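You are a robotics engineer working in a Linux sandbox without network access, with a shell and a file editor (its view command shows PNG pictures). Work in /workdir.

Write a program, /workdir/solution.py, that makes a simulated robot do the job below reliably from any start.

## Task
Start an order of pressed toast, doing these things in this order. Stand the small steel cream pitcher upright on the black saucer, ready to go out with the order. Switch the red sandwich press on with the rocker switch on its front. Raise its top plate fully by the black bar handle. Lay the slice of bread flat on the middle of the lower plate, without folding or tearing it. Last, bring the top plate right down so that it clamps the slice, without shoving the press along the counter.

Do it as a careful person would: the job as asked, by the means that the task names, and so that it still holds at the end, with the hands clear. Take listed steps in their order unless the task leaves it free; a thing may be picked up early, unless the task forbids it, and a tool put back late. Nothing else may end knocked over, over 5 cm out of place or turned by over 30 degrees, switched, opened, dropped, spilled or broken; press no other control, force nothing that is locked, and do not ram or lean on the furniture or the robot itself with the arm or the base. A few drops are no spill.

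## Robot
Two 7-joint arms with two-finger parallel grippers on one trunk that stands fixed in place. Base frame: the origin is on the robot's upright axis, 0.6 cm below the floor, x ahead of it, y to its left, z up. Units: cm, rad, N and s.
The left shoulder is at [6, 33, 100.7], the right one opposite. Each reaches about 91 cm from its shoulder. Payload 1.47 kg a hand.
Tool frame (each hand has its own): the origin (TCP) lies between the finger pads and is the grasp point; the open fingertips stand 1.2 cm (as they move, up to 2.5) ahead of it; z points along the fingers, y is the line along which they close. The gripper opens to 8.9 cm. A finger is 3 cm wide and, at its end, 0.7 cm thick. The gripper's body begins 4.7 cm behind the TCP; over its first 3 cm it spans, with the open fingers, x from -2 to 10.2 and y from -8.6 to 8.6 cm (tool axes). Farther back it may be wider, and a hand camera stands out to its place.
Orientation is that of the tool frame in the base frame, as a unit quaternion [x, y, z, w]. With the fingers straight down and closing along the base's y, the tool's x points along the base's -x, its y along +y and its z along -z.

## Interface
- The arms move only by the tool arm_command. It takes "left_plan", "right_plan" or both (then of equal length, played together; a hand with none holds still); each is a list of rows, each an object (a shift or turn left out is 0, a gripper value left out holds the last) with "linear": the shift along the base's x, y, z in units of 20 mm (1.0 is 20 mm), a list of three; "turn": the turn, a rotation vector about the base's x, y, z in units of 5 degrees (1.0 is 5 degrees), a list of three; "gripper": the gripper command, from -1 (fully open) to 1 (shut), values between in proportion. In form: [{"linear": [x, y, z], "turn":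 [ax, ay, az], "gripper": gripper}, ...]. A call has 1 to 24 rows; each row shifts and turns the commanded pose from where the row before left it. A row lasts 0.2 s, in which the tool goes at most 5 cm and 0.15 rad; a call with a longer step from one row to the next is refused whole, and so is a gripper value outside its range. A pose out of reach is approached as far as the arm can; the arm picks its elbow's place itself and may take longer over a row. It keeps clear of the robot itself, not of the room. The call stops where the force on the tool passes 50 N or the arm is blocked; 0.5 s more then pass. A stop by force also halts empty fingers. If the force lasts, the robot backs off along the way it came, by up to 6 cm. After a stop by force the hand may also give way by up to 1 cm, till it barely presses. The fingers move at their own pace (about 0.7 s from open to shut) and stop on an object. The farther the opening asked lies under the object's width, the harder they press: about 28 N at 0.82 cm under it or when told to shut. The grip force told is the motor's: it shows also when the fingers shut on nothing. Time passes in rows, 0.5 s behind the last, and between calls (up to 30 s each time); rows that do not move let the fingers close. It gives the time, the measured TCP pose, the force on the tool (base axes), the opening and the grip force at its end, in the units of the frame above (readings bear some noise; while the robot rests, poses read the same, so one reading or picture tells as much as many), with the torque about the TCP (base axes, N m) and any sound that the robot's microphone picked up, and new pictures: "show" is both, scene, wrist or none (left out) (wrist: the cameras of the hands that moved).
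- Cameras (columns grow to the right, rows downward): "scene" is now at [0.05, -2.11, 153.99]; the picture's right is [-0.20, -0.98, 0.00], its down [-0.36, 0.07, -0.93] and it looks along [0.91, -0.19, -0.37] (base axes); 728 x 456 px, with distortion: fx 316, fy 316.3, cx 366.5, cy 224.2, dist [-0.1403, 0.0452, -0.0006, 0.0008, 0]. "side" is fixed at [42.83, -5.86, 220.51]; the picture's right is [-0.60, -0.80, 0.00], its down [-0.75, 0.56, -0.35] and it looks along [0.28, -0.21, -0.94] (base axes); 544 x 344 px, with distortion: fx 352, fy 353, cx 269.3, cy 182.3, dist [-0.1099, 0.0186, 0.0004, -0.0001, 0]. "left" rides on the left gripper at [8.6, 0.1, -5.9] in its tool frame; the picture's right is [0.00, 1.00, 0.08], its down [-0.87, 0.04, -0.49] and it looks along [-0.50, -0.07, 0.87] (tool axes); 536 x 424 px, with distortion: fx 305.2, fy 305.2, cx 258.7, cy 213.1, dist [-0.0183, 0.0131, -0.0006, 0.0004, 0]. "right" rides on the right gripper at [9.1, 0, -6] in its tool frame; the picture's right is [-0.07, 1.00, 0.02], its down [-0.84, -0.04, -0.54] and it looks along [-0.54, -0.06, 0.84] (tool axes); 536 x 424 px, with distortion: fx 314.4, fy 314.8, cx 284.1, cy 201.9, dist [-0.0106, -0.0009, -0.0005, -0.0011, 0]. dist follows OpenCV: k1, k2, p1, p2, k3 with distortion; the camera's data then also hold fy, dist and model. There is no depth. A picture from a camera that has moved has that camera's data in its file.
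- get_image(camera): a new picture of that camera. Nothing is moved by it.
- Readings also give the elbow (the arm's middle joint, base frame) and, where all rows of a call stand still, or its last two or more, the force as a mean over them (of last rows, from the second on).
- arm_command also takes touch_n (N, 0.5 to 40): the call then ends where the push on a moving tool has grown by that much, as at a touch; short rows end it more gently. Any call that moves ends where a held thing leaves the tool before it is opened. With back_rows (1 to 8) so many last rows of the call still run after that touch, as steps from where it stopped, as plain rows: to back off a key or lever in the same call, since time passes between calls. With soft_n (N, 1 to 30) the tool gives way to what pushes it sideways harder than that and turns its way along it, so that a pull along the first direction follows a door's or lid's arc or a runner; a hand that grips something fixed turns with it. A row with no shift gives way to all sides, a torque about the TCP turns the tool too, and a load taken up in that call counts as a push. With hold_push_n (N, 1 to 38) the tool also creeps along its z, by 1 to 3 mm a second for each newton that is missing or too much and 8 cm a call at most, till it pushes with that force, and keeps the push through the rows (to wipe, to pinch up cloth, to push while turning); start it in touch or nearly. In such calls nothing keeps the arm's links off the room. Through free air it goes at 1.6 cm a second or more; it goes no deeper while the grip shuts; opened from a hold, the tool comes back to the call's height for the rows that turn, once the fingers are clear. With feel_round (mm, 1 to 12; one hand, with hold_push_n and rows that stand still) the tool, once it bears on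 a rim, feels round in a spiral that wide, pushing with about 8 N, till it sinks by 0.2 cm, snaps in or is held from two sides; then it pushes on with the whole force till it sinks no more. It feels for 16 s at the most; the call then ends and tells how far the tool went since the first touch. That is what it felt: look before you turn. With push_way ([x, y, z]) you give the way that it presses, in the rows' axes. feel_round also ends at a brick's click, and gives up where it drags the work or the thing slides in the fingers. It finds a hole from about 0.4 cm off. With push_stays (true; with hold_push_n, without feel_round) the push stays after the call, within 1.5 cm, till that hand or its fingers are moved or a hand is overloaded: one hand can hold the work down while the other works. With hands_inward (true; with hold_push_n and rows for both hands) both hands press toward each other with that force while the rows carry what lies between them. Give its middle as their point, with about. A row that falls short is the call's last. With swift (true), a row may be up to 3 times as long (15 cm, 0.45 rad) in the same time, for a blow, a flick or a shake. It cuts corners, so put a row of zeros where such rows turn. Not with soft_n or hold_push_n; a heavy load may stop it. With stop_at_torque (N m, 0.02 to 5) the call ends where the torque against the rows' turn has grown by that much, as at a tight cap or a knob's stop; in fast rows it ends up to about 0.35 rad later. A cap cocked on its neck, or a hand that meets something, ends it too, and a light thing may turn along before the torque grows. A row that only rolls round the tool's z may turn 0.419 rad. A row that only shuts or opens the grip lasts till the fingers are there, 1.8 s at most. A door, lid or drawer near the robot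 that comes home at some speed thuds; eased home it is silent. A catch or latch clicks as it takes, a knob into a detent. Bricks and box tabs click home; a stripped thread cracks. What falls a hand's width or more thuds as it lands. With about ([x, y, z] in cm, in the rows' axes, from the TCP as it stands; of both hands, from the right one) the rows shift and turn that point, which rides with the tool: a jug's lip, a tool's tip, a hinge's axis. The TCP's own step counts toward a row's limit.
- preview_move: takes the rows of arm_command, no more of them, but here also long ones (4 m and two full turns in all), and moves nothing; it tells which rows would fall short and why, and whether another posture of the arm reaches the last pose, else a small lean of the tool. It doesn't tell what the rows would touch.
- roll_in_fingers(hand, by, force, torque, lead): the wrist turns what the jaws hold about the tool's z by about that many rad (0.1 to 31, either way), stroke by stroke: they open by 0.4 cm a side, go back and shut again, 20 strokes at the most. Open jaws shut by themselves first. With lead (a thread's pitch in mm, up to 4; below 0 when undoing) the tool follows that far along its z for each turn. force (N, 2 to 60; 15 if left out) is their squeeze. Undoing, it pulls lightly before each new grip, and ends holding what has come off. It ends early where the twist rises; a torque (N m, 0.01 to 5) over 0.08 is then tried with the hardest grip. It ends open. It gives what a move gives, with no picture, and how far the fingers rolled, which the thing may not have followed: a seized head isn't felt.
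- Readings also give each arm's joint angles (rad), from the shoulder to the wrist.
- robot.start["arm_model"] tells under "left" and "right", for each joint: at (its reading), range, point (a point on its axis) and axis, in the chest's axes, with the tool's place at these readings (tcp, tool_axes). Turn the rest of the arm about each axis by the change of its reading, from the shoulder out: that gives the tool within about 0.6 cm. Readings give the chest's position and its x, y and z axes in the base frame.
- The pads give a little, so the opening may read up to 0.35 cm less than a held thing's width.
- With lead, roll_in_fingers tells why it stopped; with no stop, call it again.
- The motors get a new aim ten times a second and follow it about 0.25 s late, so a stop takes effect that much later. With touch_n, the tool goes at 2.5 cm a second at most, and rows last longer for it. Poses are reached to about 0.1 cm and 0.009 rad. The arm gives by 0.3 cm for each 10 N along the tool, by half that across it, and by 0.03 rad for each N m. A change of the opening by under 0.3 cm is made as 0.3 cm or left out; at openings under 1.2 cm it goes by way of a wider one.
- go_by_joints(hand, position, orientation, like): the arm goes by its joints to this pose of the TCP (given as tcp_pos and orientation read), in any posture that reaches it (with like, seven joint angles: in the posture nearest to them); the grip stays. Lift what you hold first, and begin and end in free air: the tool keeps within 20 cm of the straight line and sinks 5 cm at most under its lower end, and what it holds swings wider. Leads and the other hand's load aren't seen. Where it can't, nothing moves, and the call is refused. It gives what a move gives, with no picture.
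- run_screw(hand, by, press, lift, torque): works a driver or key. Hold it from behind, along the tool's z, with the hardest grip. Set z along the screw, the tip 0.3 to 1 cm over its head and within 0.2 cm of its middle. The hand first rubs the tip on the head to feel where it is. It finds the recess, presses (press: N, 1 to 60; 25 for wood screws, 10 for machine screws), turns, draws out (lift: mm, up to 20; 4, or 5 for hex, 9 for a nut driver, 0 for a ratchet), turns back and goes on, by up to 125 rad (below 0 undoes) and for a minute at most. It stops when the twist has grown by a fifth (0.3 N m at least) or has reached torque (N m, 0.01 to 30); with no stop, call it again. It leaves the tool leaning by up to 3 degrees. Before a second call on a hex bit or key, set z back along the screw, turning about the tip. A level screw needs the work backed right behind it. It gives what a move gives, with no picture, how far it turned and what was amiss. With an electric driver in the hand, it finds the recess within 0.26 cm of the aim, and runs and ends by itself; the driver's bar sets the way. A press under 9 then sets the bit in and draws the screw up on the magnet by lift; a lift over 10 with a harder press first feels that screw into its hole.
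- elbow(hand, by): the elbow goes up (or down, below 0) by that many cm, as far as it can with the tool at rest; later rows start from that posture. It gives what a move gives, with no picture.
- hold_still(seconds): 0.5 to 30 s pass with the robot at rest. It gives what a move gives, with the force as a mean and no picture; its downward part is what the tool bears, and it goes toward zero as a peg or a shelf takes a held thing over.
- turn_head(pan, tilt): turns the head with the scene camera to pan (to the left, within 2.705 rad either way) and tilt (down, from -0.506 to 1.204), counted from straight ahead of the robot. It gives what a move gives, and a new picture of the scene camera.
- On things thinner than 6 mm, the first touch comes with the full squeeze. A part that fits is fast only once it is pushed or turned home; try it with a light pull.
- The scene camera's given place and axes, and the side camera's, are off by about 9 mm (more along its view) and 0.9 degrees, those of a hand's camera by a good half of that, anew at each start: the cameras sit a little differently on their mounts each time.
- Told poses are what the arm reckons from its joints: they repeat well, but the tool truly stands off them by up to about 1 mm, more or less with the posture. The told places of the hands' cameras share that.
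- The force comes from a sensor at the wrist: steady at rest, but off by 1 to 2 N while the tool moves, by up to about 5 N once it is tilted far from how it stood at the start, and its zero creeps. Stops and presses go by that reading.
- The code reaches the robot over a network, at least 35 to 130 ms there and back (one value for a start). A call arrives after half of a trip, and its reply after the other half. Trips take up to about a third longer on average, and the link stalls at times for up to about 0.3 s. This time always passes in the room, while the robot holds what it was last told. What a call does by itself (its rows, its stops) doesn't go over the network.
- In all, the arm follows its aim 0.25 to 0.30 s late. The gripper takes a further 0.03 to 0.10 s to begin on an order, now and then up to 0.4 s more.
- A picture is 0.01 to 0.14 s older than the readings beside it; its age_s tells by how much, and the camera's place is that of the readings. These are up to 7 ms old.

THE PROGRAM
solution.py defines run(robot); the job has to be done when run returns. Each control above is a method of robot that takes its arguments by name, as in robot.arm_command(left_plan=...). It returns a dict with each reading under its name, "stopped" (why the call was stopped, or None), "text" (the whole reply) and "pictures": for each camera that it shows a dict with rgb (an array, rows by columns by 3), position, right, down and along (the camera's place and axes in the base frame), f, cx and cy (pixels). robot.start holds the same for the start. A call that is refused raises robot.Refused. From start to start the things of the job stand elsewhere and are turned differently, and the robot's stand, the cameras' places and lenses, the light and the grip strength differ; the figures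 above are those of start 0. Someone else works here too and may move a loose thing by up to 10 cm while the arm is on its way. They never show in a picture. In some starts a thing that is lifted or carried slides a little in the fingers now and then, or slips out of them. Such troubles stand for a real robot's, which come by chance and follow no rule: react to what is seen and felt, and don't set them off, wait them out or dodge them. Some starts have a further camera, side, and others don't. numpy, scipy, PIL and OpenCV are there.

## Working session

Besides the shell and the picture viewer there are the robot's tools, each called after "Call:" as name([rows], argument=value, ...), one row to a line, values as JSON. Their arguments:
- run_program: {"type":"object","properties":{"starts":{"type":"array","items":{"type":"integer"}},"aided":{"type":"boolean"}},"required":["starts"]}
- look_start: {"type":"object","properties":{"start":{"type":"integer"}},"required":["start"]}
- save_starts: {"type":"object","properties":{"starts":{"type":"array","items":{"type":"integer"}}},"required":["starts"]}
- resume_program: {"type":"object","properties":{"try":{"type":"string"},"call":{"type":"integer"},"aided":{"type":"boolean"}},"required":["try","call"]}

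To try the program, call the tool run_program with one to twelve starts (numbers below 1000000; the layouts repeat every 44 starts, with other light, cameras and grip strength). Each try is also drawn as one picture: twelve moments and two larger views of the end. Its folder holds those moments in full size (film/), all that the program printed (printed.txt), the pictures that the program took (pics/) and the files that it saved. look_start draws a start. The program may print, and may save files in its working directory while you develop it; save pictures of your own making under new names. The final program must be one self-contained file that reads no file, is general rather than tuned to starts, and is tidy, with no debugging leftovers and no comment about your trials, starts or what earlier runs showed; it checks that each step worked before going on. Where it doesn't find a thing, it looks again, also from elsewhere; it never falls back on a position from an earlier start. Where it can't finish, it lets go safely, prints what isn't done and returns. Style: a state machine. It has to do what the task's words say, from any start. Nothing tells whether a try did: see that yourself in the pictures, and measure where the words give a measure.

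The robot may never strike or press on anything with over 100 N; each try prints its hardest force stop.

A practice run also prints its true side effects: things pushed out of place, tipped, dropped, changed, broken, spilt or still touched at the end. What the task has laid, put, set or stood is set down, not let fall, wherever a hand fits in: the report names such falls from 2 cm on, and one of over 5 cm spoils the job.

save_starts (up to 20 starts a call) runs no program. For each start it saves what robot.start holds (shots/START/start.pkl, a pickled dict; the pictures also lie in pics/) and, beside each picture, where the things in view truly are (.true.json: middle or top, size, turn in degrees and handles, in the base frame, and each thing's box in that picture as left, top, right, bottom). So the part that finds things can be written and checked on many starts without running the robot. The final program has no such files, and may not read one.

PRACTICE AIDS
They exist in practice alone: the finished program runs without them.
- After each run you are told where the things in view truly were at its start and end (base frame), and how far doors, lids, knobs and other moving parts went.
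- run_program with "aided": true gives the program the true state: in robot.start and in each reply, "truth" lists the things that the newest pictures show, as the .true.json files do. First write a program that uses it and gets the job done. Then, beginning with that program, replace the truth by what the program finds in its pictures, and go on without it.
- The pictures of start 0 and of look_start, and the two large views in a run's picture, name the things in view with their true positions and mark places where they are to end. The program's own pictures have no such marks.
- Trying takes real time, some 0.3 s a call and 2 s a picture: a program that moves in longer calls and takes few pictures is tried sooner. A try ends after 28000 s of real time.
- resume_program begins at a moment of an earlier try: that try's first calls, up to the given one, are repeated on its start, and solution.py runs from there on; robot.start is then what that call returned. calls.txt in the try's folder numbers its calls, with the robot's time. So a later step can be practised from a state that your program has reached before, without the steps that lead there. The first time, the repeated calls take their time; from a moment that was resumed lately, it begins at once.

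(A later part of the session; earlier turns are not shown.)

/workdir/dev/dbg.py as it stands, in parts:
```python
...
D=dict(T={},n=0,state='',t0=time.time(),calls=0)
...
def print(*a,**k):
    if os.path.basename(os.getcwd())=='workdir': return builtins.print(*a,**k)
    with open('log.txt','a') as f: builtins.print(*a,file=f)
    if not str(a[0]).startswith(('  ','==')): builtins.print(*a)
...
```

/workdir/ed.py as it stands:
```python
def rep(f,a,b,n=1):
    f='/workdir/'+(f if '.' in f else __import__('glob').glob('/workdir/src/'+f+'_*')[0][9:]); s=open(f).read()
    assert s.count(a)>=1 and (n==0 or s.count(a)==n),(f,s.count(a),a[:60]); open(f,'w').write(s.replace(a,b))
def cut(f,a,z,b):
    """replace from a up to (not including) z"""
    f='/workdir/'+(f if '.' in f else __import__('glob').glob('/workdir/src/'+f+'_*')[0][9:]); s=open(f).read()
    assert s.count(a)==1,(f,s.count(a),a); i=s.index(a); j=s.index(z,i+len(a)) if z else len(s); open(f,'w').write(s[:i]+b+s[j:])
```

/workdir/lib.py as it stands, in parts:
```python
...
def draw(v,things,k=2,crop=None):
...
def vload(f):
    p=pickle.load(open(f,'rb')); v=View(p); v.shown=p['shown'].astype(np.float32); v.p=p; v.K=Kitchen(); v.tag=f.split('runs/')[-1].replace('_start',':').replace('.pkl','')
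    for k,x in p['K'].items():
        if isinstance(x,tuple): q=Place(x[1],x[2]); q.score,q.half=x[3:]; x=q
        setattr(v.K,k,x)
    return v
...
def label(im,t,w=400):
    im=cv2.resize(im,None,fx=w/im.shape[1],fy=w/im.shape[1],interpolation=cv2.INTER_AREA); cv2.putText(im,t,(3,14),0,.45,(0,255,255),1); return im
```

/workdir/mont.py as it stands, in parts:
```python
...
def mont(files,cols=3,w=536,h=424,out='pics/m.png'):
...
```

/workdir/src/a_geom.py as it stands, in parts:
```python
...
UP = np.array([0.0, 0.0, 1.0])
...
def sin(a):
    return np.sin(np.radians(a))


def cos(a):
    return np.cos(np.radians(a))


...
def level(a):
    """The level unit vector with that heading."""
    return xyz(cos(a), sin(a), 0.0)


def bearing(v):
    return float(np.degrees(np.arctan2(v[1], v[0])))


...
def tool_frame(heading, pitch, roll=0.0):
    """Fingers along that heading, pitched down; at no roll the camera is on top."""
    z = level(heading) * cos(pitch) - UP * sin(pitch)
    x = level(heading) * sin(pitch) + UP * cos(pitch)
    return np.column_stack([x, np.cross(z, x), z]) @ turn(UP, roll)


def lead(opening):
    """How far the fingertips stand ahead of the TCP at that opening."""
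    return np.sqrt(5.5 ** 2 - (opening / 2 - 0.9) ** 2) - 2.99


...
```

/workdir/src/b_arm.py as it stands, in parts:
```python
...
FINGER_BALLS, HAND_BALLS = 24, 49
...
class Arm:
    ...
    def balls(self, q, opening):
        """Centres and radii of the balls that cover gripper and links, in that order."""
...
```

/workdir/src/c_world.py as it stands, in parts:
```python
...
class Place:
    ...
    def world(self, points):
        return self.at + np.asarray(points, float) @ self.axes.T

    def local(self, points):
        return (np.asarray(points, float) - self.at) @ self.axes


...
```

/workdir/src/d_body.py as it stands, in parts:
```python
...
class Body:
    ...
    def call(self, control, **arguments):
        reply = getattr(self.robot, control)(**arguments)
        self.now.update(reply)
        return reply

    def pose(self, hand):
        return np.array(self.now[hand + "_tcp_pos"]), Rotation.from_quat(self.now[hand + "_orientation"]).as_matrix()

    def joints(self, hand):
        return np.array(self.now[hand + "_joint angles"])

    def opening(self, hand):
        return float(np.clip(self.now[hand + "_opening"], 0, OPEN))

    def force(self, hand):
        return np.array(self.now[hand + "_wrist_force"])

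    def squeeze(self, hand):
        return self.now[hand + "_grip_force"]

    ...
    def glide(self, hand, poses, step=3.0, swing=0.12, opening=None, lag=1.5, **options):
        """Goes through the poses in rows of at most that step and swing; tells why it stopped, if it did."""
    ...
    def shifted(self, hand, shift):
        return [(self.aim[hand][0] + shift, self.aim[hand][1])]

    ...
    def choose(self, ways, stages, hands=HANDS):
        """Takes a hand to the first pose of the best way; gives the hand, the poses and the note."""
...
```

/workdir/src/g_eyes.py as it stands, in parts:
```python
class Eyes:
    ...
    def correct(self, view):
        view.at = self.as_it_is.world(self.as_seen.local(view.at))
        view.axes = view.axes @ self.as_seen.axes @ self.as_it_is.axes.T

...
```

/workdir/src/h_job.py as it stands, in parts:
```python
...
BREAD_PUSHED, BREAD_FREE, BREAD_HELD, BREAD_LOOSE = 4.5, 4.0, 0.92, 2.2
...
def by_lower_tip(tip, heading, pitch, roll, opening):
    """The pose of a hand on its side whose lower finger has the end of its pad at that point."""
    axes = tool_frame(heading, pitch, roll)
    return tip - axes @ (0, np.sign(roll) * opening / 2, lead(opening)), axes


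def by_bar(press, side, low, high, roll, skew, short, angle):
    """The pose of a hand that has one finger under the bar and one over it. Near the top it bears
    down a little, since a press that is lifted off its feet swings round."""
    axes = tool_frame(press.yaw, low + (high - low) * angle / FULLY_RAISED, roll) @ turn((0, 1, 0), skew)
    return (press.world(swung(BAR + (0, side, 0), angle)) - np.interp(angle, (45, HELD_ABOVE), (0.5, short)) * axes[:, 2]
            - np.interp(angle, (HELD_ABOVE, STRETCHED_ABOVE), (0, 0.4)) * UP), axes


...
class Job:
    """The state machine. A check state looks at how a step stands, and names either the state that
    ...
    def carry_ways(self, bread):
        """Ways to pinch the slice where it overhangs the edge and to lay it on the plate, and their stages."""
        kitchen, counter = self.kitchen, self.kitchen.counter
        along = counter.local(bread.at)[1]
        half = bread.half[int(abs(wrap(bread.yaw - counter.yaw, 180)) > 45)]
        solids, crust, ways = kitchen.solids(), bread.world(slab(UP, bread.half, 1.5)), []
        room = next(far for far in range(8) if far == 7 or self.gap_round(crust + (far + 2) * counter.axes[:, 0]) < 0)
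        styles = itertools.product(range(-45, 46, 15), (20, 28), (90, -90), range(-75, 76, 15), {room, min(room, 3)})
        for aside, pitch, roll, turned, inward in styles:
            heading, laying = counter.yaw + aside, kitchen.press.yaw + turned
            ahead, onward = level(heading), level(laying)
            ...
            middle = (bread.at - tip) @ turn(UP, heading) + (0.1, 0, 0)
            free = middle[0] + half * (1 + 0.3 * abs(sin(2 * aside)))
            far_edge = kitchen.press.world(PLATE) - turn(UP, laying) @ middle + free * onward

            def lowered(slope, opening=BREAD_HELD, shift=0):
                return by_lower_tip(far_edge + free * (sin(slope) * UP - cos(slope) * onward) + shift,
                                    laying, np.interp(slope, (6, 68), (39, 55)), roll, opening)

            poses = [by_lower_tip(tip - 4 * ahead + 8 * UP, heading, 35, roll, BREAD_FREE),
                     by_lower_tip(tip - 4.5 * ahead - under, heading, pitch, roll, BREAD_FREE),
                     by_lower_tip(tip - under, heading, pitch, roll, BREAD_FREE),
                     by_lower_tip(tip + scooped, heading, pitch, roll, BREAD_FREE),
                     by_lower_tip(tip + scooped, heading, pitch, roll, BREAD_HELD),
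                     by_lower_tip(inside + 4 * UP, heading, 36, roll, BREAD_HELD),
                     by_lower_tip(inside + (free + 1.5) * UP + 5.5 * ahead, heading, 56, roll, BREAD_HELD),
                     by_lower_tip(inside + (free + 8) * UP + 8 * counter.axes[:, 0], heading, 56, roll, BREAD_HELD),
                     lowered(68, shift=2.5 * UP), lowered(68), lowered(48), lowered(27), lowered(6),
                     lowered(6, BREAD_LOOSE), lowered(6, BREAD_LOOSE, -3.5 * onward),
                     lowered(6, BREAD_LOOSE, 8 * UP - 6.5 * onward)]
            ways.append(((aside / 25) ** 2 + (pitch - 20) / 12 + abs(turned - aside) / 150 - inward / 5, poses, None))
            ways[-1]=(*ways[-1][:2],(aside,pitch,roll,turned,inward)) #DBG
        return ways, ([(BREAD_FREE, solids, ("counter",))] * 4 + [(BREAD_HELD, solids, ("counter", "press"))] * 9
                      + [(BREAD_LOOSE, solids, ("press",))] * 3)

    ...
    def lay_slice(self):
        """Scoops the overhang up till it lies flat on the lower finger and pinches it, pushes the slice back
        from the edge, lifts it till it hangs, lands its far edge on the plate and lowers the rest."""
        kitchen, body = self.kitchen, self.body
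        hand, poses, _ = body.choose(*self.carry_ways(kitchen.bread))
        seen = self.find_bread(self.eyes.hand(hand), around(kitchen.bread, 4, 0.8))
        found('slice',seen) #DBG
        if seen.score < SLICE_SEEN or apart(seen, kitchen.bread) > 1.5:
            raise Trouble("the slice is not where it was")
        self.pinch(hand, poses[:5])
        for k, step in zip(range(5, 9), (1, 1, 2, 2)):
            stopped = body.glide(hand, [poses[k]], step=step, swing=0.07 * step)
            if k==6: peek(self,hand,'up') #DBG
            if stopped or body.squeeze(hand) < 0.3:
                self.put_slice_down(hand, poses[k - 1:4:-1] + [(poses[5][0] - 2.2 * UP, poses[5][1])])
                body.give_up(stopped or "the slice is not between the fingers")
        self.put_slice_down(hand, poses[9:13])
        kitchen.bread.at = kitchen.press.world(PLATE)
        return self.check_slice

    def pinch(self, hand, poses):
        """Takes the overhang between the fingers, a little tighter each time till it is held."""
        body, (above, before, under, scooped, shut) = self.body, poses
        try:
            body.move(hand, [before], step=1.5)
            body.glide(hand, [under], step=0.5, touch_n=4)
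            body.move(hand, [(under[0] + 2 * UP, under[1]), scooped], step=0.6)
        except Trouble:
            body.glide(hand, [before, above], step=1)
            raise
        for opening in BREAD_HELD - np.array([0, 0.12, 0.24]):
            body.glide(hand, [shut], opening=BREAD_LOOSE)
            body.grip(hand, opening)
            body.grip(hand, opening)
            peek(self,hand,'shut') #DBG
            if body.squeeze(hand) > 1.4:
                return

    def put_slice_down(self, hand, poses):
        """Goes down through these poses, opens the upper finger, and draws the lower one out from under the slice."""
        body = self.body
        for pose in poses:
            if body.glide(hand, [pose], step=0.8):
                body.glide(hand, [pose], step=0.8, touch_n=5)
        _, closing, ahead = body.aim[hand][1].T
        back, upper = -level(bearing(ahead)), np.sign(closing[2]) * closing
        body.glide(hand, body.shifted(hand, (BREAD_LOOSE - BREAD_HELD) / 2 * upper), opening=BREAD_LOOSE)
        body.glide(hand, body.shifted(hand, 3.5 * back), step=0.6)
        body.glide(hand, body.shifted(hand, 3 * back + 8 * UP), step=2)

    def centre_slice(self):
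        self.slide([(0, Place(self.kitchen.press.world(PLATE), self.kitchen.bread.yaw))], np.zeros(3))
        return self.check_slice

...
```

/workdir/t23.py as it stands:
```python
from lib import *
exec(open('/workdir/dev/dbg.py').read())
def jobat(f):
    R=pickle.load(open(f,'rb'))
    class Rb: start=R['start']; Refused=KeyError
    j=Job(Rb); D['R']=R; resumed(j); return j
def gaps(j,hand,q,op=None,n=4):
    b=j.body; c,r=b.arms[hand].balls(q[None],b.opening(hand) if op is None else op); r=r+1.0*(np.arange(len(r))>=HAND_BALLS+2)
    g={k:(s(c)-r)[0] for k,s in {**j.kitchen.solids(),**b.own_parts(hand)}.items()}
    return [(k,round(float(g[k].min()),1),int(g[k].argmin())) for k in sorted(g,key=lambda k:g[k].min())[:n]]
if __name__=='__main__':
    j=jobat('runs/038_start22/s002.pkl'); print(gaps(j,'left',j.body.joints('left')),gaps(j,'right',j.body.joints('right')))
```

View /workdir/pics/m.png

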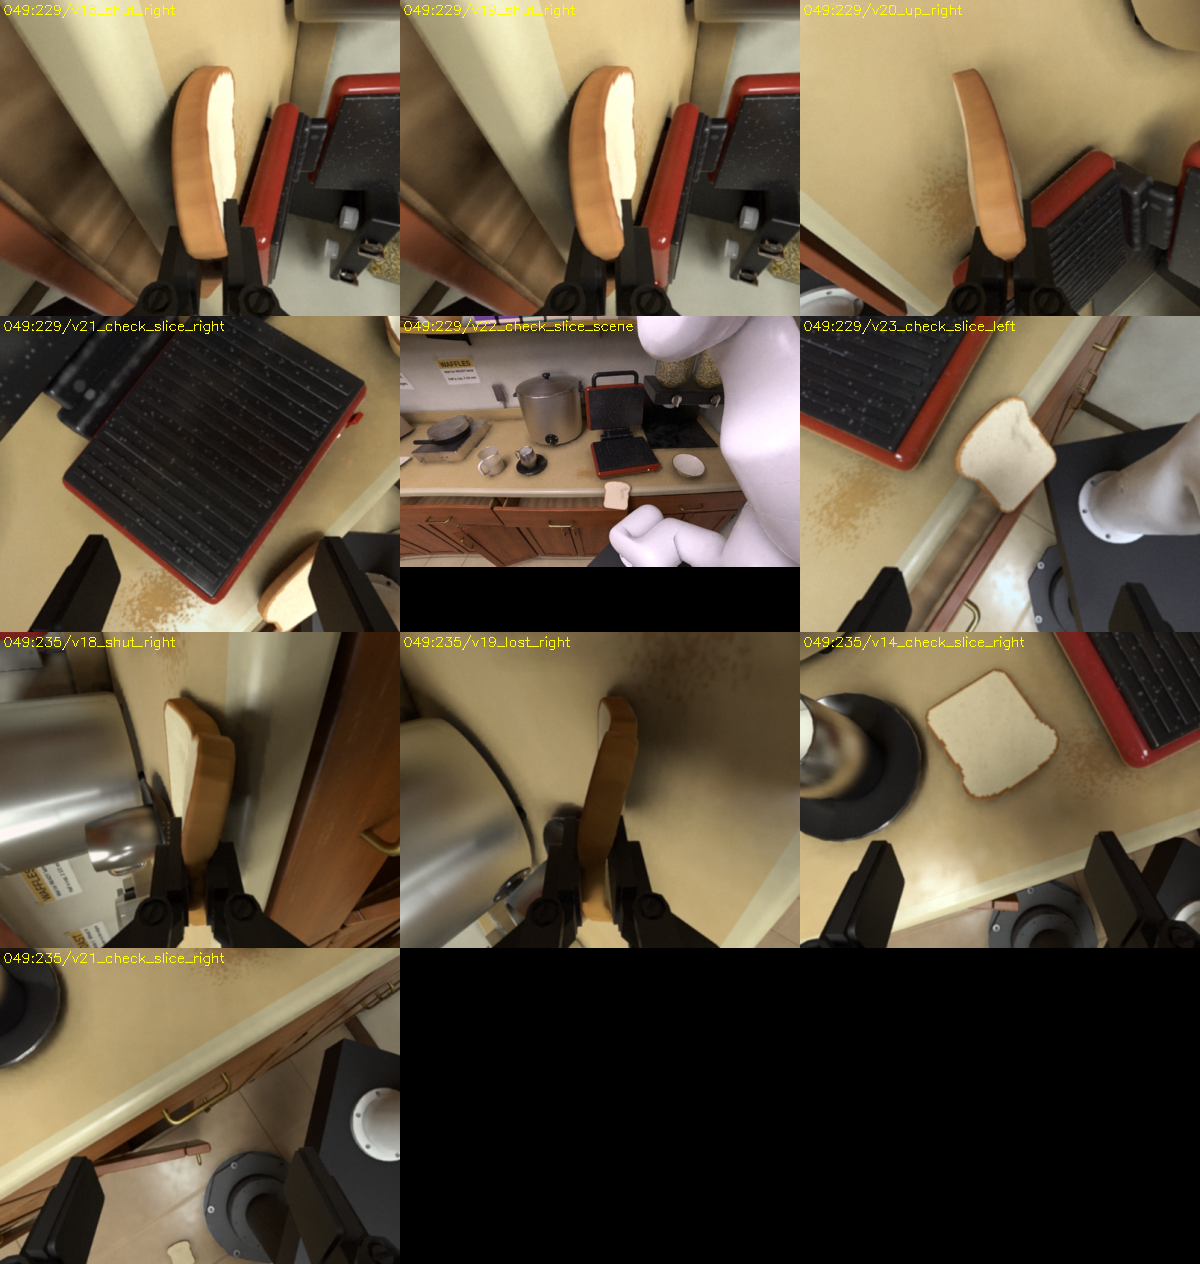

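```bash
cd /workdir && tail -8 dev/dbg.py; cat mk.sh; ls dev X | head -40; cat > dev/x1.py <<'E'
def run(robot):
    import traceback
    job=Job(robot); D['job']=job; b=job.body; hand='right'
    def pk(tag):
        r=b.call('get_image',camera=hand); b.call('get_image',camera='scene'); t=D['T'].get('slice of bread'); p,R=b.pose(hand)
        print(tag,'w',b.opening(hand),'g',b.squeeze(hand),'tcp',p,((np.array(t['centre'])-p)@R,t['centre']) if t else '')
    pk('down')
    _, closing, ahead = b.aim[hand][1].T
    back, upper = -level(bearing(ahead)), np.sign(closing[2]) * closing
    b.glide(hand, b.shifted(hand, (BREAD_LOOSE - BREAD_HELD) / 2 * upper), opening=BREAD_LOOSE); pk('open')
    b.glide(hand, b.shifted(hand, 3.5 * back), step=0.6); pk('back')
    b.glide(hand, b.shifted(hand, 3 * back + 8 * UP), step=2); pk('up')
E
./mk.sh dev/x1.py
```

```text
    for o,d in zip((job,job.body,job.eyes,job.kitchen),R['parts']): unplain(o,d)
    return getattr(job,R['state'])
_run=run
def run(robot):
    for x in robot.start.get('truth') or []: D['T'][x['name']]=x
    if robot.start['t']>1:
        D['R']=pickle.load(open('/workdir/resume.pkl','rb')); robot.start={**D['R']['start'],**robot.start}
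    _run(robot)
#!/bin/bash
cd /workdir; for f in src/*.py; do cat $f | sed -e :a -e '/^\n*$/{$d;N;ba' -e '}'; echo; echo; done > solution.py; cat dev/dbg.py "$@" >> solution.py; python3 -m py_compile solution.py; date
X

dev:
aid.py
base.py
cam.py
dbg.py
e1.py
e2.py
e3.py
e4.py
e5.py
e6.py
e7.py
e8.py
e9.py
x1.py
x2.py
x3.py
x4.py
x_sw.py
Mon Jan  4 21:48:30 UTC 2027
```

Call:
resume_program(try="049_start235", call=121, aided=true)

```text
start 235: the program ran to its end; ended at 247 s after 11 calls; force stops 0; side effects: bread is still touched; bread doesn't lie flat; picture: runs/050_start235/film.png
truly, at the start (base frame, cm): cream pitcher middle [59.3, -47.7, 94.9], turned 49.0 degrees; saucer middle [61.3, -28.9, 91.5], turned -50.0 degrees; sandwich press switch middle [22.5, -63.6, 93.2], turned to -7.0 degrees (shut -7.0, open 7.0); sandwich press plate middle [38.1, -60.7, 99.7], turned to -0.0 degrees (shut 0.0, open 100.0); slice of bread middle [51.1, -39.0, 91.1]
truly, at the end (base frame, cm): cream pitcher middle [62.4, -27.8, 95.8], turned 50.0 degrees; saucer middle [61.3, -28.9, 91.5], turned -50.0 degrees; sandwich press plate middle [53.6, -71.0, 111.0], turned to 100.0 degrees (shut 0.0, open 100.0); slice of bread middle [41.3, -30.6, 95.5]; soup drawer middle [51.9, -39.5, 75.1], slid to 0.0 (shut 0.0, open 34.0); sandwich press middle [40.0, -62.0, 93.8], turned -124.0 degrees; soup kettle heat dial middle [77.9, -28.3, 95.6], turned to 210.0 degrees (shut 210.0, open 0.0)
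truly, parts that move: sandwich press switch turns from -7 (shut) to 7 (open) degrees: -7 at the start, -7 to 7 on the way, 7 at the end; sandwich press plate turns from 0 (shut) to 100 (open) degrees: -0 at the start, -0 to 100 on the way, 100 at the end; oat ring knob turns from 0 (shut) to 300 (open) degrees: 0 at the start, 0 to 0 on the way, 0 at the end; soup kettle heat dial turns from 210 (shut) to 0 (open) degrees: 210 at the start, 210 to 210 on the way, 210 at the end; soup drawer slides from 0 (shut) to 340 (open) mm: 0 at the start, 0 to 0 on the way, 0 at the end; corn flake knob turns from 0 (shut) to 300 (open) degrees: 0 at the start, 0 to 0 on the way, 0 at the end; grape bin lid turns from 0 (shut) to 85 (open) degrees: -0 at the start, -0 to -0 on the way, -0 at the end; cereal drawer slides from 0 (shut) to 340 (open) mm: 0 at the start, 0 to 0 on the way, 0 at the end
down w 0.87 g 1.8 tcp [ 42.87 -31.97  94.11] (array([ 0.06, -0.86,  5.11]), [46.3, -35.1, 91.8])
open w 2.2 g 0.1 tcp [ 43.09 -32.2   94.65] (array([ 0.04, -0.24,  5.17]), [46.3, -35.1, 91.8])
back w 2.2 g 0.1 tcp [ 40.49 -29.92  94.63] (array([-0.04, -1.47,  7.51]), [45.7, -34.5, 91.4])
up w 2.2 g 0.6 tcp [ 38.25 -27.82 102.61] (array([-0.02,  3.36,  7.47]), [41.3, -30.5, 95.5])
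```

Call:
resume_program(try="049_start229", call=118, aided=true)

```text
start 229: the program ran to its end; ended at 239 s after 11 calls; force stops 0; side effects: none; picture: runs/051_start229/film.png
truly, at the start (base frame, cm): cream pitcher middle [58.8, -45.9, 96.4], turned 37.0 degrees; saucer middle [63.5, -22.2, 93.0], turned 102.0 degrees; sandwich press plate middle [34.1, -57.2, 101.2], turned to -0.0 degrees (shut 0.0, open 100.0); slice of bread middle [44.6, -29.6, 92.5]
truly, at the end (base frame, cm): cream pitcher middle [65.0, -21.2, 97.3], turned 35.0 degrees; saucer middle [63.5, -22.2, 93.0], turned 102.0 degrees; sandwich press switch middle [18.5, -59.9, 94.6], turned to 7.0 degrees (shut -7.0, open 7.0); sandwich press plate middle [49.6, -67.7, 112.5], turned to 100.0 degrees (shut 0.0, open 100.0); slice of bread middle [35.5, -53.1, 98.4]; second sandwich press plate top [34.7, -57.5, 97.7], turned -124.0 degrees; sandwich press middle [36.1, -58.5, 95.2], turned -124.0 degrees; soup kettle heat dial middle [67.6, -37.5, 97.1], turned to 210.0 degrees (shut 210.0, open 0.0); soup drawer middle [49.0, -30.4, 76.6], slid to 5.81 (shut 0.0, open 34.0); oat ring knob middle [25.5, -84.0, 118.4], turned to 0.0 degrees (shut 0.0, open 300.0); bowl middle [8.1, -72.4, 94.3], turned 109.0 degrees; soup kettle middle [81.2, -48.6, 106.9], turned -129.0 degrees
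truly, parts that move: sandwich press plate turns from 0 (shut) to 100 (open) degrees: -0 at the start, -0 to 100 on the way, 100 at the end; oat ring knob turns from 0 (shut) to 300 (open) degrees: 0 at the start, 0 to 0 on the way, 0 at the end; soup kettle heat dial turns from 210 (shut) to 0 (open) degrees: 210 at the start, 210 to 210 on the way, 210 at the end; soup drawer slides from 0 (shut) to 340 (open) mm: 58.1 at the start, 58.1 to 58.1 on the way, 58.1 at the end; cereal drawer slides from 0 (shut) to 340 (open) mm: 0 at the start, 0 to 0 on the way, 0 at the end; grape bin lid turns from 0 (shut) to 85 (open) degrees: 16.8 at the start, 16.8 to 16.8 on the way, 16.8 at the end; sandwich press switch turns from -7 (shut) to 7 (open) degrees: 7 at the start, 7 to 7 on the way, 7 at the end
down w 0.32 g 6.0 tcp [ 35.48 -52.9  100.61] (array([0.  , 1.43, 4.81]), [34.0, -57.3, 98.7])
open w 2.2 g 0.2 tcp [ 35.41 -53.29 101.14] (array([-0.06,  0.77,  4.84]), [34.0, -57.3, 98.7])
back w 2.2 g 0.2 tcp [ 36.51 -49.99 101.09] (array([-0.05,  1.84,  6.41]), [34.5, -55.8, 98.5])
up w 2.2 g 0.0 tcp [ 37.4  -47.13 109.1 ] (array([ 0.09, -4.4 , 11.59]), [35.5, -53.1, 98.4])
```

```bash
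cd /workdir && ls runs/050_start235/pics | grep png | tr '\n' ' '; python3 - <<'E'
from lib import *
ims=[]
for d in ('050_start235','051_start229'):
    for f in sorted(glob.glob(f'runs/{d}/pics/*right.png'))[-4:]:
        im=cv2.imread(f)[40:424,130:440]; im=(255*(im/255.)**.6).astype(np.uint8)
        im=cv2.rotate(im,cv2.ROTATE_90_CLOCKWISE if '235' in d else cv2.ROTATE_90_COUNTERCLOCKWISE)
        ims.append(label(im,f[5:],360))
mont(ims,4,360,292)
E
grep -n "def lead" -A5 src/a_geom.py
```

```text
152_right.png 153_scene.png 155_right.png 156_scene.png 158_right.png 159_scene.png 161_right.png 162_scene.png 76:def lead(opening):
77-    """How far the fingertips stand ahead of the TCP at that opening."""
78-    return np.sqrt(5.5 ** 2 - (opening / 2 - 0.9) ** 2) - 2.99
79-
80-
81-def between(start, end, step, swing):
```

View /workdir/pics/m.png

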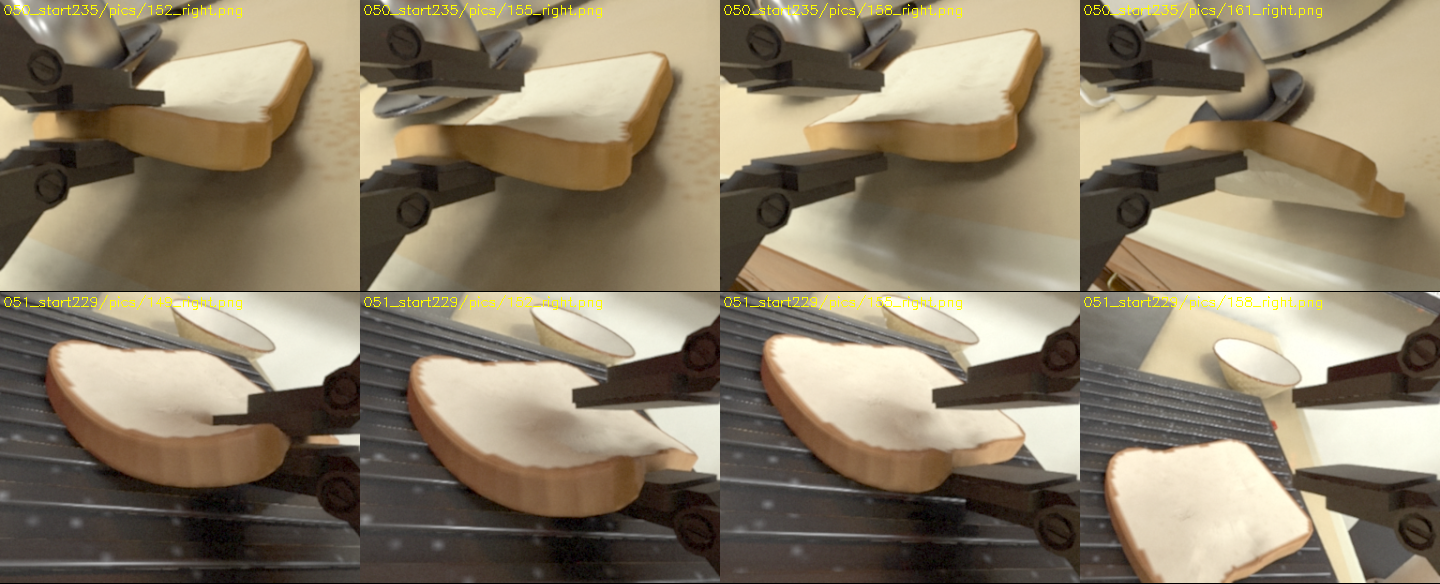

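```bash
cd /workdir && cat > dev/x1.py <<'E'
def run(robot):
    job=Job(robot); D['job']=job; b=job.body; hand='right'
    def pk(tag):
        r=b.call('get_image',camera=hand); t=D['T'].get('slice of bread'); p,R=b.pose(hand)
        print(tag,'w',b.opening(hand),'g',b.squeeze(hand),b.force(hand),((np.array(t['centre'])-p)@R,t['centre']) if t else '')
    p,R=b.aim[hand]; heading=bearing(R[:,2]); roll=90 if R[2,1]<0 else -90
    assert np.abs(tool_frame(heading,37,roll)-R).max()<.1
    tip=p+R@(0,np.sign(roll)*BREAD_HELD/2,lead(BREAD_HELD))
    if tip[2]<95: tip[2]-=.95
    for far,up,pitch,op in ((0,0,39,BREAD_HELD),(0,0,39,2.2),(1.5,0,45,2.2),(3,0,52,2.2),(4.5,0,55,2.2),(6,0,55,2.2),(8,8,55,2.2)):
        b.glide(hand,[by_lower_tip(tip-far*level(heading)+up*UP,heading,pitch,roll,op)],step=.6 if not up else 2,opening=op if op>1 else None); pk('at %.1f'%far)
E
./mk.sh dev/x1.py
```

```text
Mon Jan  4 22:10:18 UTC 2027
```

Call:
resume_program(try="049_start235", call=121, aided=true)

```text
start 235: the program ran to its end; ended at 250 s after 14 calls; force stops 0; side effects: none; picture: runs/052_start235/film.png
truly, at the start (base frame, cm): cream pitcher middle [59.3, -47.7, 94.9], turned 49.0 degrees; saucer middle [61.3, -28.9, 91.5], turned -50.0 degrees; sandwich press switch middle [22.5, -63.6, 93.2], turned to -7.0 degrees (shut -7.0, open 7.0); sandwich press plate middle [38.1, -60.7, 99.7], turned to -0.0 degrees (shut 0.0, open 100.0); slice of bread middle [51.1, -39.0, 91.1]
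truly, at the end (base frame, cm): cream pitcher middle [62.4, -27.8, 95.8], turned 50.0 degrees; saucer middle [61.3, -28.9, 91.5], turned -50.0 degrees; sandwich press switch middle [22.5, -63.6, 93.2], turned to 7.0 degrees (shut -7.0, open 7.0); sandwich press plate middle [53.6, -71.0, 111.0], turned to 100.0 degrees (shut 0.0, open 100.0); slice of bread middle [46.4, -35.2, 91.1]; second sandwich press plate top [38.6, -61.0, 96.2], turned -124.0 degrees; soup drawer middle [51.9, -39.5, 75.1], slid to 0.0 (shut 0.0, open 34.0); sandwich press middle [40.0, -62.0, 93.8], turned -124.0 degrees; soup kettle heat dial middle [77.9, -28.3, 95.6], turned to 210.0 degrees (shut 210.0, open 0.0)
truly, parts that move: sandwich press switch turns from -7 (shut) to 7 (open) degrees: -7 at the start, -7 to 7 on the way, 7 at the end; sandwich press plate turns from 0 (shut) to 100 (open) degrees: -0 at the start, -0 to 100 on the way, 100 at the end; soup drawer slides from 0 (shut) to 340 (open) mm: 0 at the start, 0 to 0 on the way, 0 at the end; soup kettle heat dial turns from 210 (shut) to 0 (open) degrees: 210 at the start, 210 to 210 on the way, 210 at the end
at 0.0 w 0.87 g 1.4 [ 0.1  0.7 -0.9] (array([ 0.06, -1.63,  4.87]), [46.5, -35.3, 91.5])
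at 0.0 w 2.2 g 0.5 [ 0.   0.6 -1.2] (array([-0.03, -1.08,  4.89]), [46.6, -35.3, 91.5])
at 1.5 w 2.2 g 0.1 [ 0.2  0.5 -1.1] (array([ 0.13, -2.2 ,  5.81]), [46.5, -35.3, 91.3])
at 3.0 w 2.2 g 0.0 [ 0.1  0.2 -0.8] (array([ 0.04, -3.5 ,  6.36]), [46.4, -35.2, 91.1])
at 4.5 w 2.2 g 0.0 [ 0.   0.4 -0.8] (array([ 0.01, -5.02,  7.01]), [46.4, -35.2, 91.1])
at 6.0 w 2.2 g 0.0 [ 0.1  0.2 -0.9] (array([ 0.09, -6.16,  7.86]), [46.4, -35.2, 91.1])
at 8.0 w 2.2 g 0.0 [ 0.1  0.3 -0.9] (array([ 0.1, -3.3, 15.6]), [46.4, -35.2, 91.1])
```

Call:
resume_program(try="049_start229", call=118, aided=true)

```text
start 229: the program ran to its end; ended at 242 s after 14 calls; force stops 0; side effects: none; picture: runs/053_start229/film.png
truly, at the start (base frame, cm): cream pitcher middle [58.8, -45.9, 96.4], turned 37.0 degrees; saucer middle [63.5, -22.2, 93.0], turned 102.0 degrees; sandwich press plate middle [34.1, -57.2, 101.2], turned to -0.0 degrees (shut 0.0, open 100.0); slice of bread middle [44.6, -29.6, 92.5]
truly, at the end (base frame, cm): cream pitcher middle [65.0, -21.2, 97.3], turned 35.0 degrees; saucer middle [63.5, -22.2, 93.0], turned 102.0 degrees; sandwich press switch middle [18.5, -59.9, 94.6], turned to 7.0 degrees (shut -7.0, open 7.0); sandwich press plate middle [49.6, -67.7, 112.5], turned to 100.0 degrees (shut 0.0, open 100.0); slice of bread middle [34.1, -57.2, 98.4]; second sandwich press plate top [34.7, -57.5, 97.7], turned -124.0 degrees; sandwich press middle [36.1, -58.5, 95.2], turned -124.0 degrees; soup kettle heat dial middle [67.6, -37.5, 97.1], turned to 210.0 degrees (shut 210.0, open 0.0); soup drawer middle [49.0, -30.4, 76.6], slid to 5.81 (shut 0.0, open 34.0); oat ring knob middle [25.5, -84.0, 118.4], turned to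 0.0 degrees (shut 0.0, open 300.0); bowl middle [8.1, -72.4, 94.3], turned 109.0 degrees; soup kettle middle [81.2, -48.6, 106.9], turned -129.0 degrees
truly, parts that move: sandwich press plate turns from 0 (shut) to 100 (open) degrees: -0 at the start, -0 to 100 on the way, 100 at the end; sandwich press switch turns from -7 (shut) to 7 (open) degrees: 7 at the start, 7 to 7 on the way, 7 at the end; soup drawer slides from 0 (shut) to 340 (open) mm: 58.1 at the start, 58.1 to 58.1 on the way, 58.1 at the end; soup kettle heat dial turns from 210 (shut) to 0 (open) degrees: 210 at the start, 210 to 210 on the way, 210 at the end; oat ring knob turns from 0 (shut) to 300 (open) degrees: 0 at the start, 0 to 0 on the way, 0 at the end; cereal drawer slides from 0 (shut) to 340 (open) mm: 0 at the start, 0 to 0 on the way, 0 at the end
at 0.0 w 0.32 g 6.3 [ 0.5 -0.3 -0.9] (array([0.03, 1.43, 4.8 ]), [34.0, -57.3, 98.7])
at 0.0 w 2.2 g 0.3 [ 0.8  0.1 -1. ] (array([-0.04,  0.84,  4.82]), [34.0, -57.3, 98.7])
at 1.5 w 2.2 g 0.1 [ 0.2 -0.8 -0.7] (array([0.05, 1.88, 5.74]), [34.1, -57.2, 98.5])
at 3.0 w 2.2 g 0.1 [ 0.6 -0.5 -0.7] (array([0.06, 3.34, 6.34]), [34.1, -57.2, 98.4])
at 4.5 w 2.2 g 0.1 [ 0.6 -0.5 -0.6] (array([0.06, 4.77, 6.95]), [34.1, -57.2, 98.4])
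at 6.0 w 2.2 g 0.0 [ 0.7 -0.5 -0.8] (array([0.06, 6.  , 7.83]), [34.1, -57.2, 98.4])
at 8.0 w 2.2 g 0.1 [ 0.3 -0.7 -0.7] (array([ 0.04,  3.1 , 15.46]), [34.1, -57.2, 98.4])
```

```bash
cd /workdir && export OMP_NUM_THREADS=1 OPENBLAS_NUM_THREADS=1; python3 - <<'E'
from ed import *
rep('h','''def by_bar(''','''def letting_go(tip, heading, roll):
    """Poses that let go of the slice: its near edge down, the upper finger open, the lower one drawn out, and up.
    The hand steepens as it draws, so that the slice slides off the pad and is not dragged along."""
    return [by_lower_tip(tip - back * level(heading) + up * UP, heading, pitch, roll, opening)
            for back, up, pitch, opening in ((0, 0, 39, BREAD_HELD), (0, 0, 39, BREAD_LOOSE), (3, 0, 52, BREAD_LOOSE),
                                             (5.5, 0, 52, BREAD_LOOSE), (7.5, 8, 52, BREAD_LOOSE))]


def by_bar(''')
cut('h','''
            def lowered(slope''','''            poses = [by_lower_tip(tip - 4 * ahead''','''            arc = [far_edge + free * (sin(slope) * UP - cos(slope) * onward) for slope in (68, 48, 27, 6)]
''')
cut('h','''                     lowered(68, shift''','''        return ways, ([(BREAD_FREE''','''                     by_lower_tip(arc[0] + 2.5 * UP, laying, 55, roll, BREAD_HELD),
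                     *(by_lower_tip(point, laying, steep, roll, BREAD_HELD) for point, steep in zip(arc, (55, 50, 44))),
                     *letting_go(arc[-1], laying, roll)]
            cost = (aside / 25) ** 2 + (pitch - 20) / 12 + abs(turned - aside) / 150 - inward / 5
            ways.append((cost, poses, (inside + 1.9 * UP, heading, roll)))
''')
rep('h','''+ [(BREAD_LOOSE, solids, ("press",))] * 3)''','''+ [(BREAD_LOOSE, solids, ("press",))] * 4)''')
rep('h','''        """Ways to pinch the slice where it overhangs the edge and to lay it on the plate, and their stages."""''',
'''        """Ways to pinch the slice where it overhangs the edge and to lay it on the plate, and their stages.
        Each notes where the slice is to be put back on the counter, should it slip."""''')
rep('h','''hand, poses, _ = body.choose(*self.carry_ways(kitchen.bread))''','''hand, poses, on_counter = body.choose(*self.carry_ways(kitchen.bread))''')
rep('h','''poses[k - 1:4:-1] + [(poses[5][0] - 2.2 * UP, poses[5][1])])''','''poses[k - 1:4:-1] + letting_go(*on_counter))''')
rep('h','self.put_slice_down(hand, poses[9:13])','self.put_slice_down(hand, poses[9:])')
cut('h','''        """Goes down through these poses, opens''','''    def centre_slice''','''        body, (*down, opened, steep, out, away) = self.body, poses
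        for pose in down:
            if body.glide(hand, [pose], step=0.8):
                body.glide(hand, [pose], step=0.8, touch_n=5)
        body.glide(hand, [opened], opening=BREAD_LOOSE)
        body.glide(hand, [steep, out], step=0.6)
        body.glide(hand, [away], step=2)

''')
rep('h','np.array([0, 0.12, 0.24])','np.array([0, 0.04, 0.1, 0.2])')
rep('h','if body.squeeze(hand) > 1.4:','if body.squeeze(hand) > 1.05:')
E
cat > t37.py <<'E'
from t23 import *
P=builtins.print
for f in ('052','053'):
    j=jobat('runs/049_start236/s%s.pkl'%f); b=j.body; q=b.joints('right')
    P(q,gaps(j,'right',q,n=6))
    c,r=b.arms['right'].balls(q[None],0); P(np.c_[j.kitchen.counter.local(c[0,HAND_BALLS:]),r[HAND_BALLS:]].round(1).tolist())
P(j.kitchen.counter,j.kitchen.bowl,j.kitchen.counter.local(j.kitchen.press.at), j.kitchen.counter.local([0,0,0]))
for k,t in D['T'].items():
    p=t.get('centre') or t.get('pivot') or t.get('top')
    if p and j.kitchen.counter.local(p)[1]<0: P(k,j.kitchen.counter.local(p).round(1),t.get('now'))
E
python3 t37.py; grep -n "bowl" runs/049_start236/log.txt; ls runs/049_start236/film
```

```text
[ 2.12 -0.91 -2.29  1.56 -2.45 -1.04  0.62] [('jam bins', 0.9, 56), ('bar', 2.5, 6), ('right stay', 2.5, 6), ('counter', 3.6, 12), ('press', 4.9, 0), ('bowl', 5.0, 24)]
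[[-53.1, 0.6, 9.1, 6.2], [-50.1, -5.8, 14.7, 5.8], [-44.2, -9.1, 19.0, 5.5], [-39.6, -12.4, 22.5, 5.5], [-34.0, -16.3, 25.1, 5.8], [-37.1, -22.0, 20.3, 5.8], [-31.0, -25.0, 19.8, 5.0], [-23.4, -26.1, 21.0, 5.0], [-17.0, -24.3, 19.7, 4.6], [-11.5, -24.4, 19.3, 4.8], [-4.9, -24.4, 20.7, 4.2], [0.2, -24.9, 16.5, 4.6], [-3.3, -25.5, 10.5, 4.8], [-8.2, -21.9, 14.2, 5.0], [-6.4, -17.4, 12.8, 4.4], [-4.4, -13.7, 11.2, 4.4]]
[ 2.12 -0.9  -2.28  1.54 -2.43 -1.03  0.62] [('jam bins', 0.9, 56), ('bar', 2.3, 18), ('right stay', 2.3, 18), ('press', 4.3, 0), ('counter', 4.5, 12), ('top plate', 4.8, 3)]
[[-53.1, 0.7, 9.1, 6.2], [-50.2, -5.8, 14.7, 5.8], [-44.3, -9.1, 19.1, 5.5], [-39.7, -12.3, 22.7, 5.5], [-34.1, -16.3, 25.3, 5.8], [-37.2, -21.9, 20.5, 5.8], [-31.1, -24.9, 20.1, 5.0], [-23.5, -26.1, 21.5, 5.0], [-17.1, -24.4, 20.3, 4.6], [-11.5, -24.6, 20.0, 4.8], [-5.0, -24.6, 21.5, 4.2], [0.2, -25.1, 17.4, 4.6], [-3.3, -25.7, 11.3, 4.8], [-8.1, -22.0, 15.0, 5.0], [-6.2, -17.5, 13.5, 4.4], [-4.1, -13.9, 12.0, 4.4]]
<[ 54.97 -30.68  92.19] 6.7> <[ 71.94 -37.78  92.29] -0.0> [31.37 20.51  0.  ] [-50.99  36.92 -92.19]
sugar pourer [ -6.9 -31.7  50.1] None
berry jam portion [-21.5 -37.7  19.9] None
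berry bin lid [-23.7 -39.4  26.5] -0.0
grape jelly portion [-12.4 -38.   19.9] None
grape bin lid [-12.4 -39.7  28.6] 16.1
orange bin lid [-34.8 -39.5  27.8] 9.8
sugar pourer lid [ -6.9 -31.6  56.1] -0.0
oat ring knob [30.5 -9.9 26.5] 0.0
bowl [15.5 -8.8  2.4] None
left tea wall cupboard door [-25.  -14.7 100.5] 0.0
corn flake knob [ 30.4 -29.9  26.5] 0.0
cereal drawer [ 16.4 -16.4 -15.3] 0.0
6:   found bowl <[ 73.23 -38.33  90.58] 0.0> 0.88  
14:   found bowl <[ 72.99 -38.12  90.76] 0.0> 0.91  
19:   found bowl <[ 71.94 -37.78  92.29] -0.0> 0.90  err [ 0.54 -0.18  0.09] -0.0
00_0s.png
01_14s.png
02_38s.png
03_62s.png
04_86s.png
05_109s.png
06_139s.png
07_169s.png
08_206s.png
09_248s.png
10_310s.png
11_352s.png
```

```bash
cd /workdir && export OMP_NUM_THREADS=1 OPENBLAS_NUM_THREADS=1; cat > t37.py <<'E'
from t23 import *
P=builtins.print
j=jobat('runs/049_start236/s052.pkl'); K=j.kitchen
for k in ('berry bin lid','grape bin lid','orange bin lid'):
    t=D['T'][k]; P(k,{a:(K.counter.local(b).round(1).tolist() if a in('centre','pivot','handles') else b) for a,b in t.items() if a!='name'})
v=vload('runs/049_start236/v02_align_scene.pkl'); j.eyes.correct(v)
E=[np.linspace(a,b,60) for z in (15,33) for a,b in(((-60,-33,z),(-4,-33,z)),((-4,-46,z),(-4,-33,z)))]
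im=draw(v,[K.counter.world(e) for e in E],2)
cv2.imwrite('pics/m.png',im)
E
python3 t37.py; sed -n '38,54p' runs/049_start236/calls.txt | tr '\n' ';'
```

```text
berry bin lid {'centre': [-23.7, -39.4, 26.5], 'handles': [[-23.6, -32.5, 26.6]], 'moves': 'turns', 'axis': [0.99, 0.11, 0.0], 'pivot': [-23.6, -46.9, 26.6], 'now': -0.0, 'shut_open': [0.0, 85.0]}
grape bin lid {'centre': [-12.4, -39.7, 28.6], 'handles': [[-12.3, -33.1, 30.6]], 'moves': 'turns', 'axis': [0.99, 0.11, 0.0], 'pivot': [-12.5, -46.9, 26.6], 'now': 16.1, 'shut_open': [0.0, 85.0]}
orange bin lid {'centre': [-34.8, -39.5, 27.8], 'handles': [[-34.8, -32.7, 29.1]], 'moves': 'turns', 'axis': [0.99, 0.11, 0.0], 'pivot': [-34.9, -46.8, 26.6], 'now': 9.8, 'shut_open': [0.0, 85.0]}
38 76.4 s get_image;39 79.3 s go_by_joints;40 80.8 s go_by_joints;41 80.9 s get_image;42 84.0 s go_by_joints;43 86.2 s go_by_joints;44 88.7 s go_by_joints;45 90.4 s go_by_joints;46 91.8 s arm_command;47 94.0 s go_by_joints;48 96.0 s go_by_joints;49 97.3 s go_by_joints;50 99.1 s arm_command;51 101.7 s arm_command;52 102.7 s arm_command;53 104.5 s arm_command;54 106.5 s arm_command;
```

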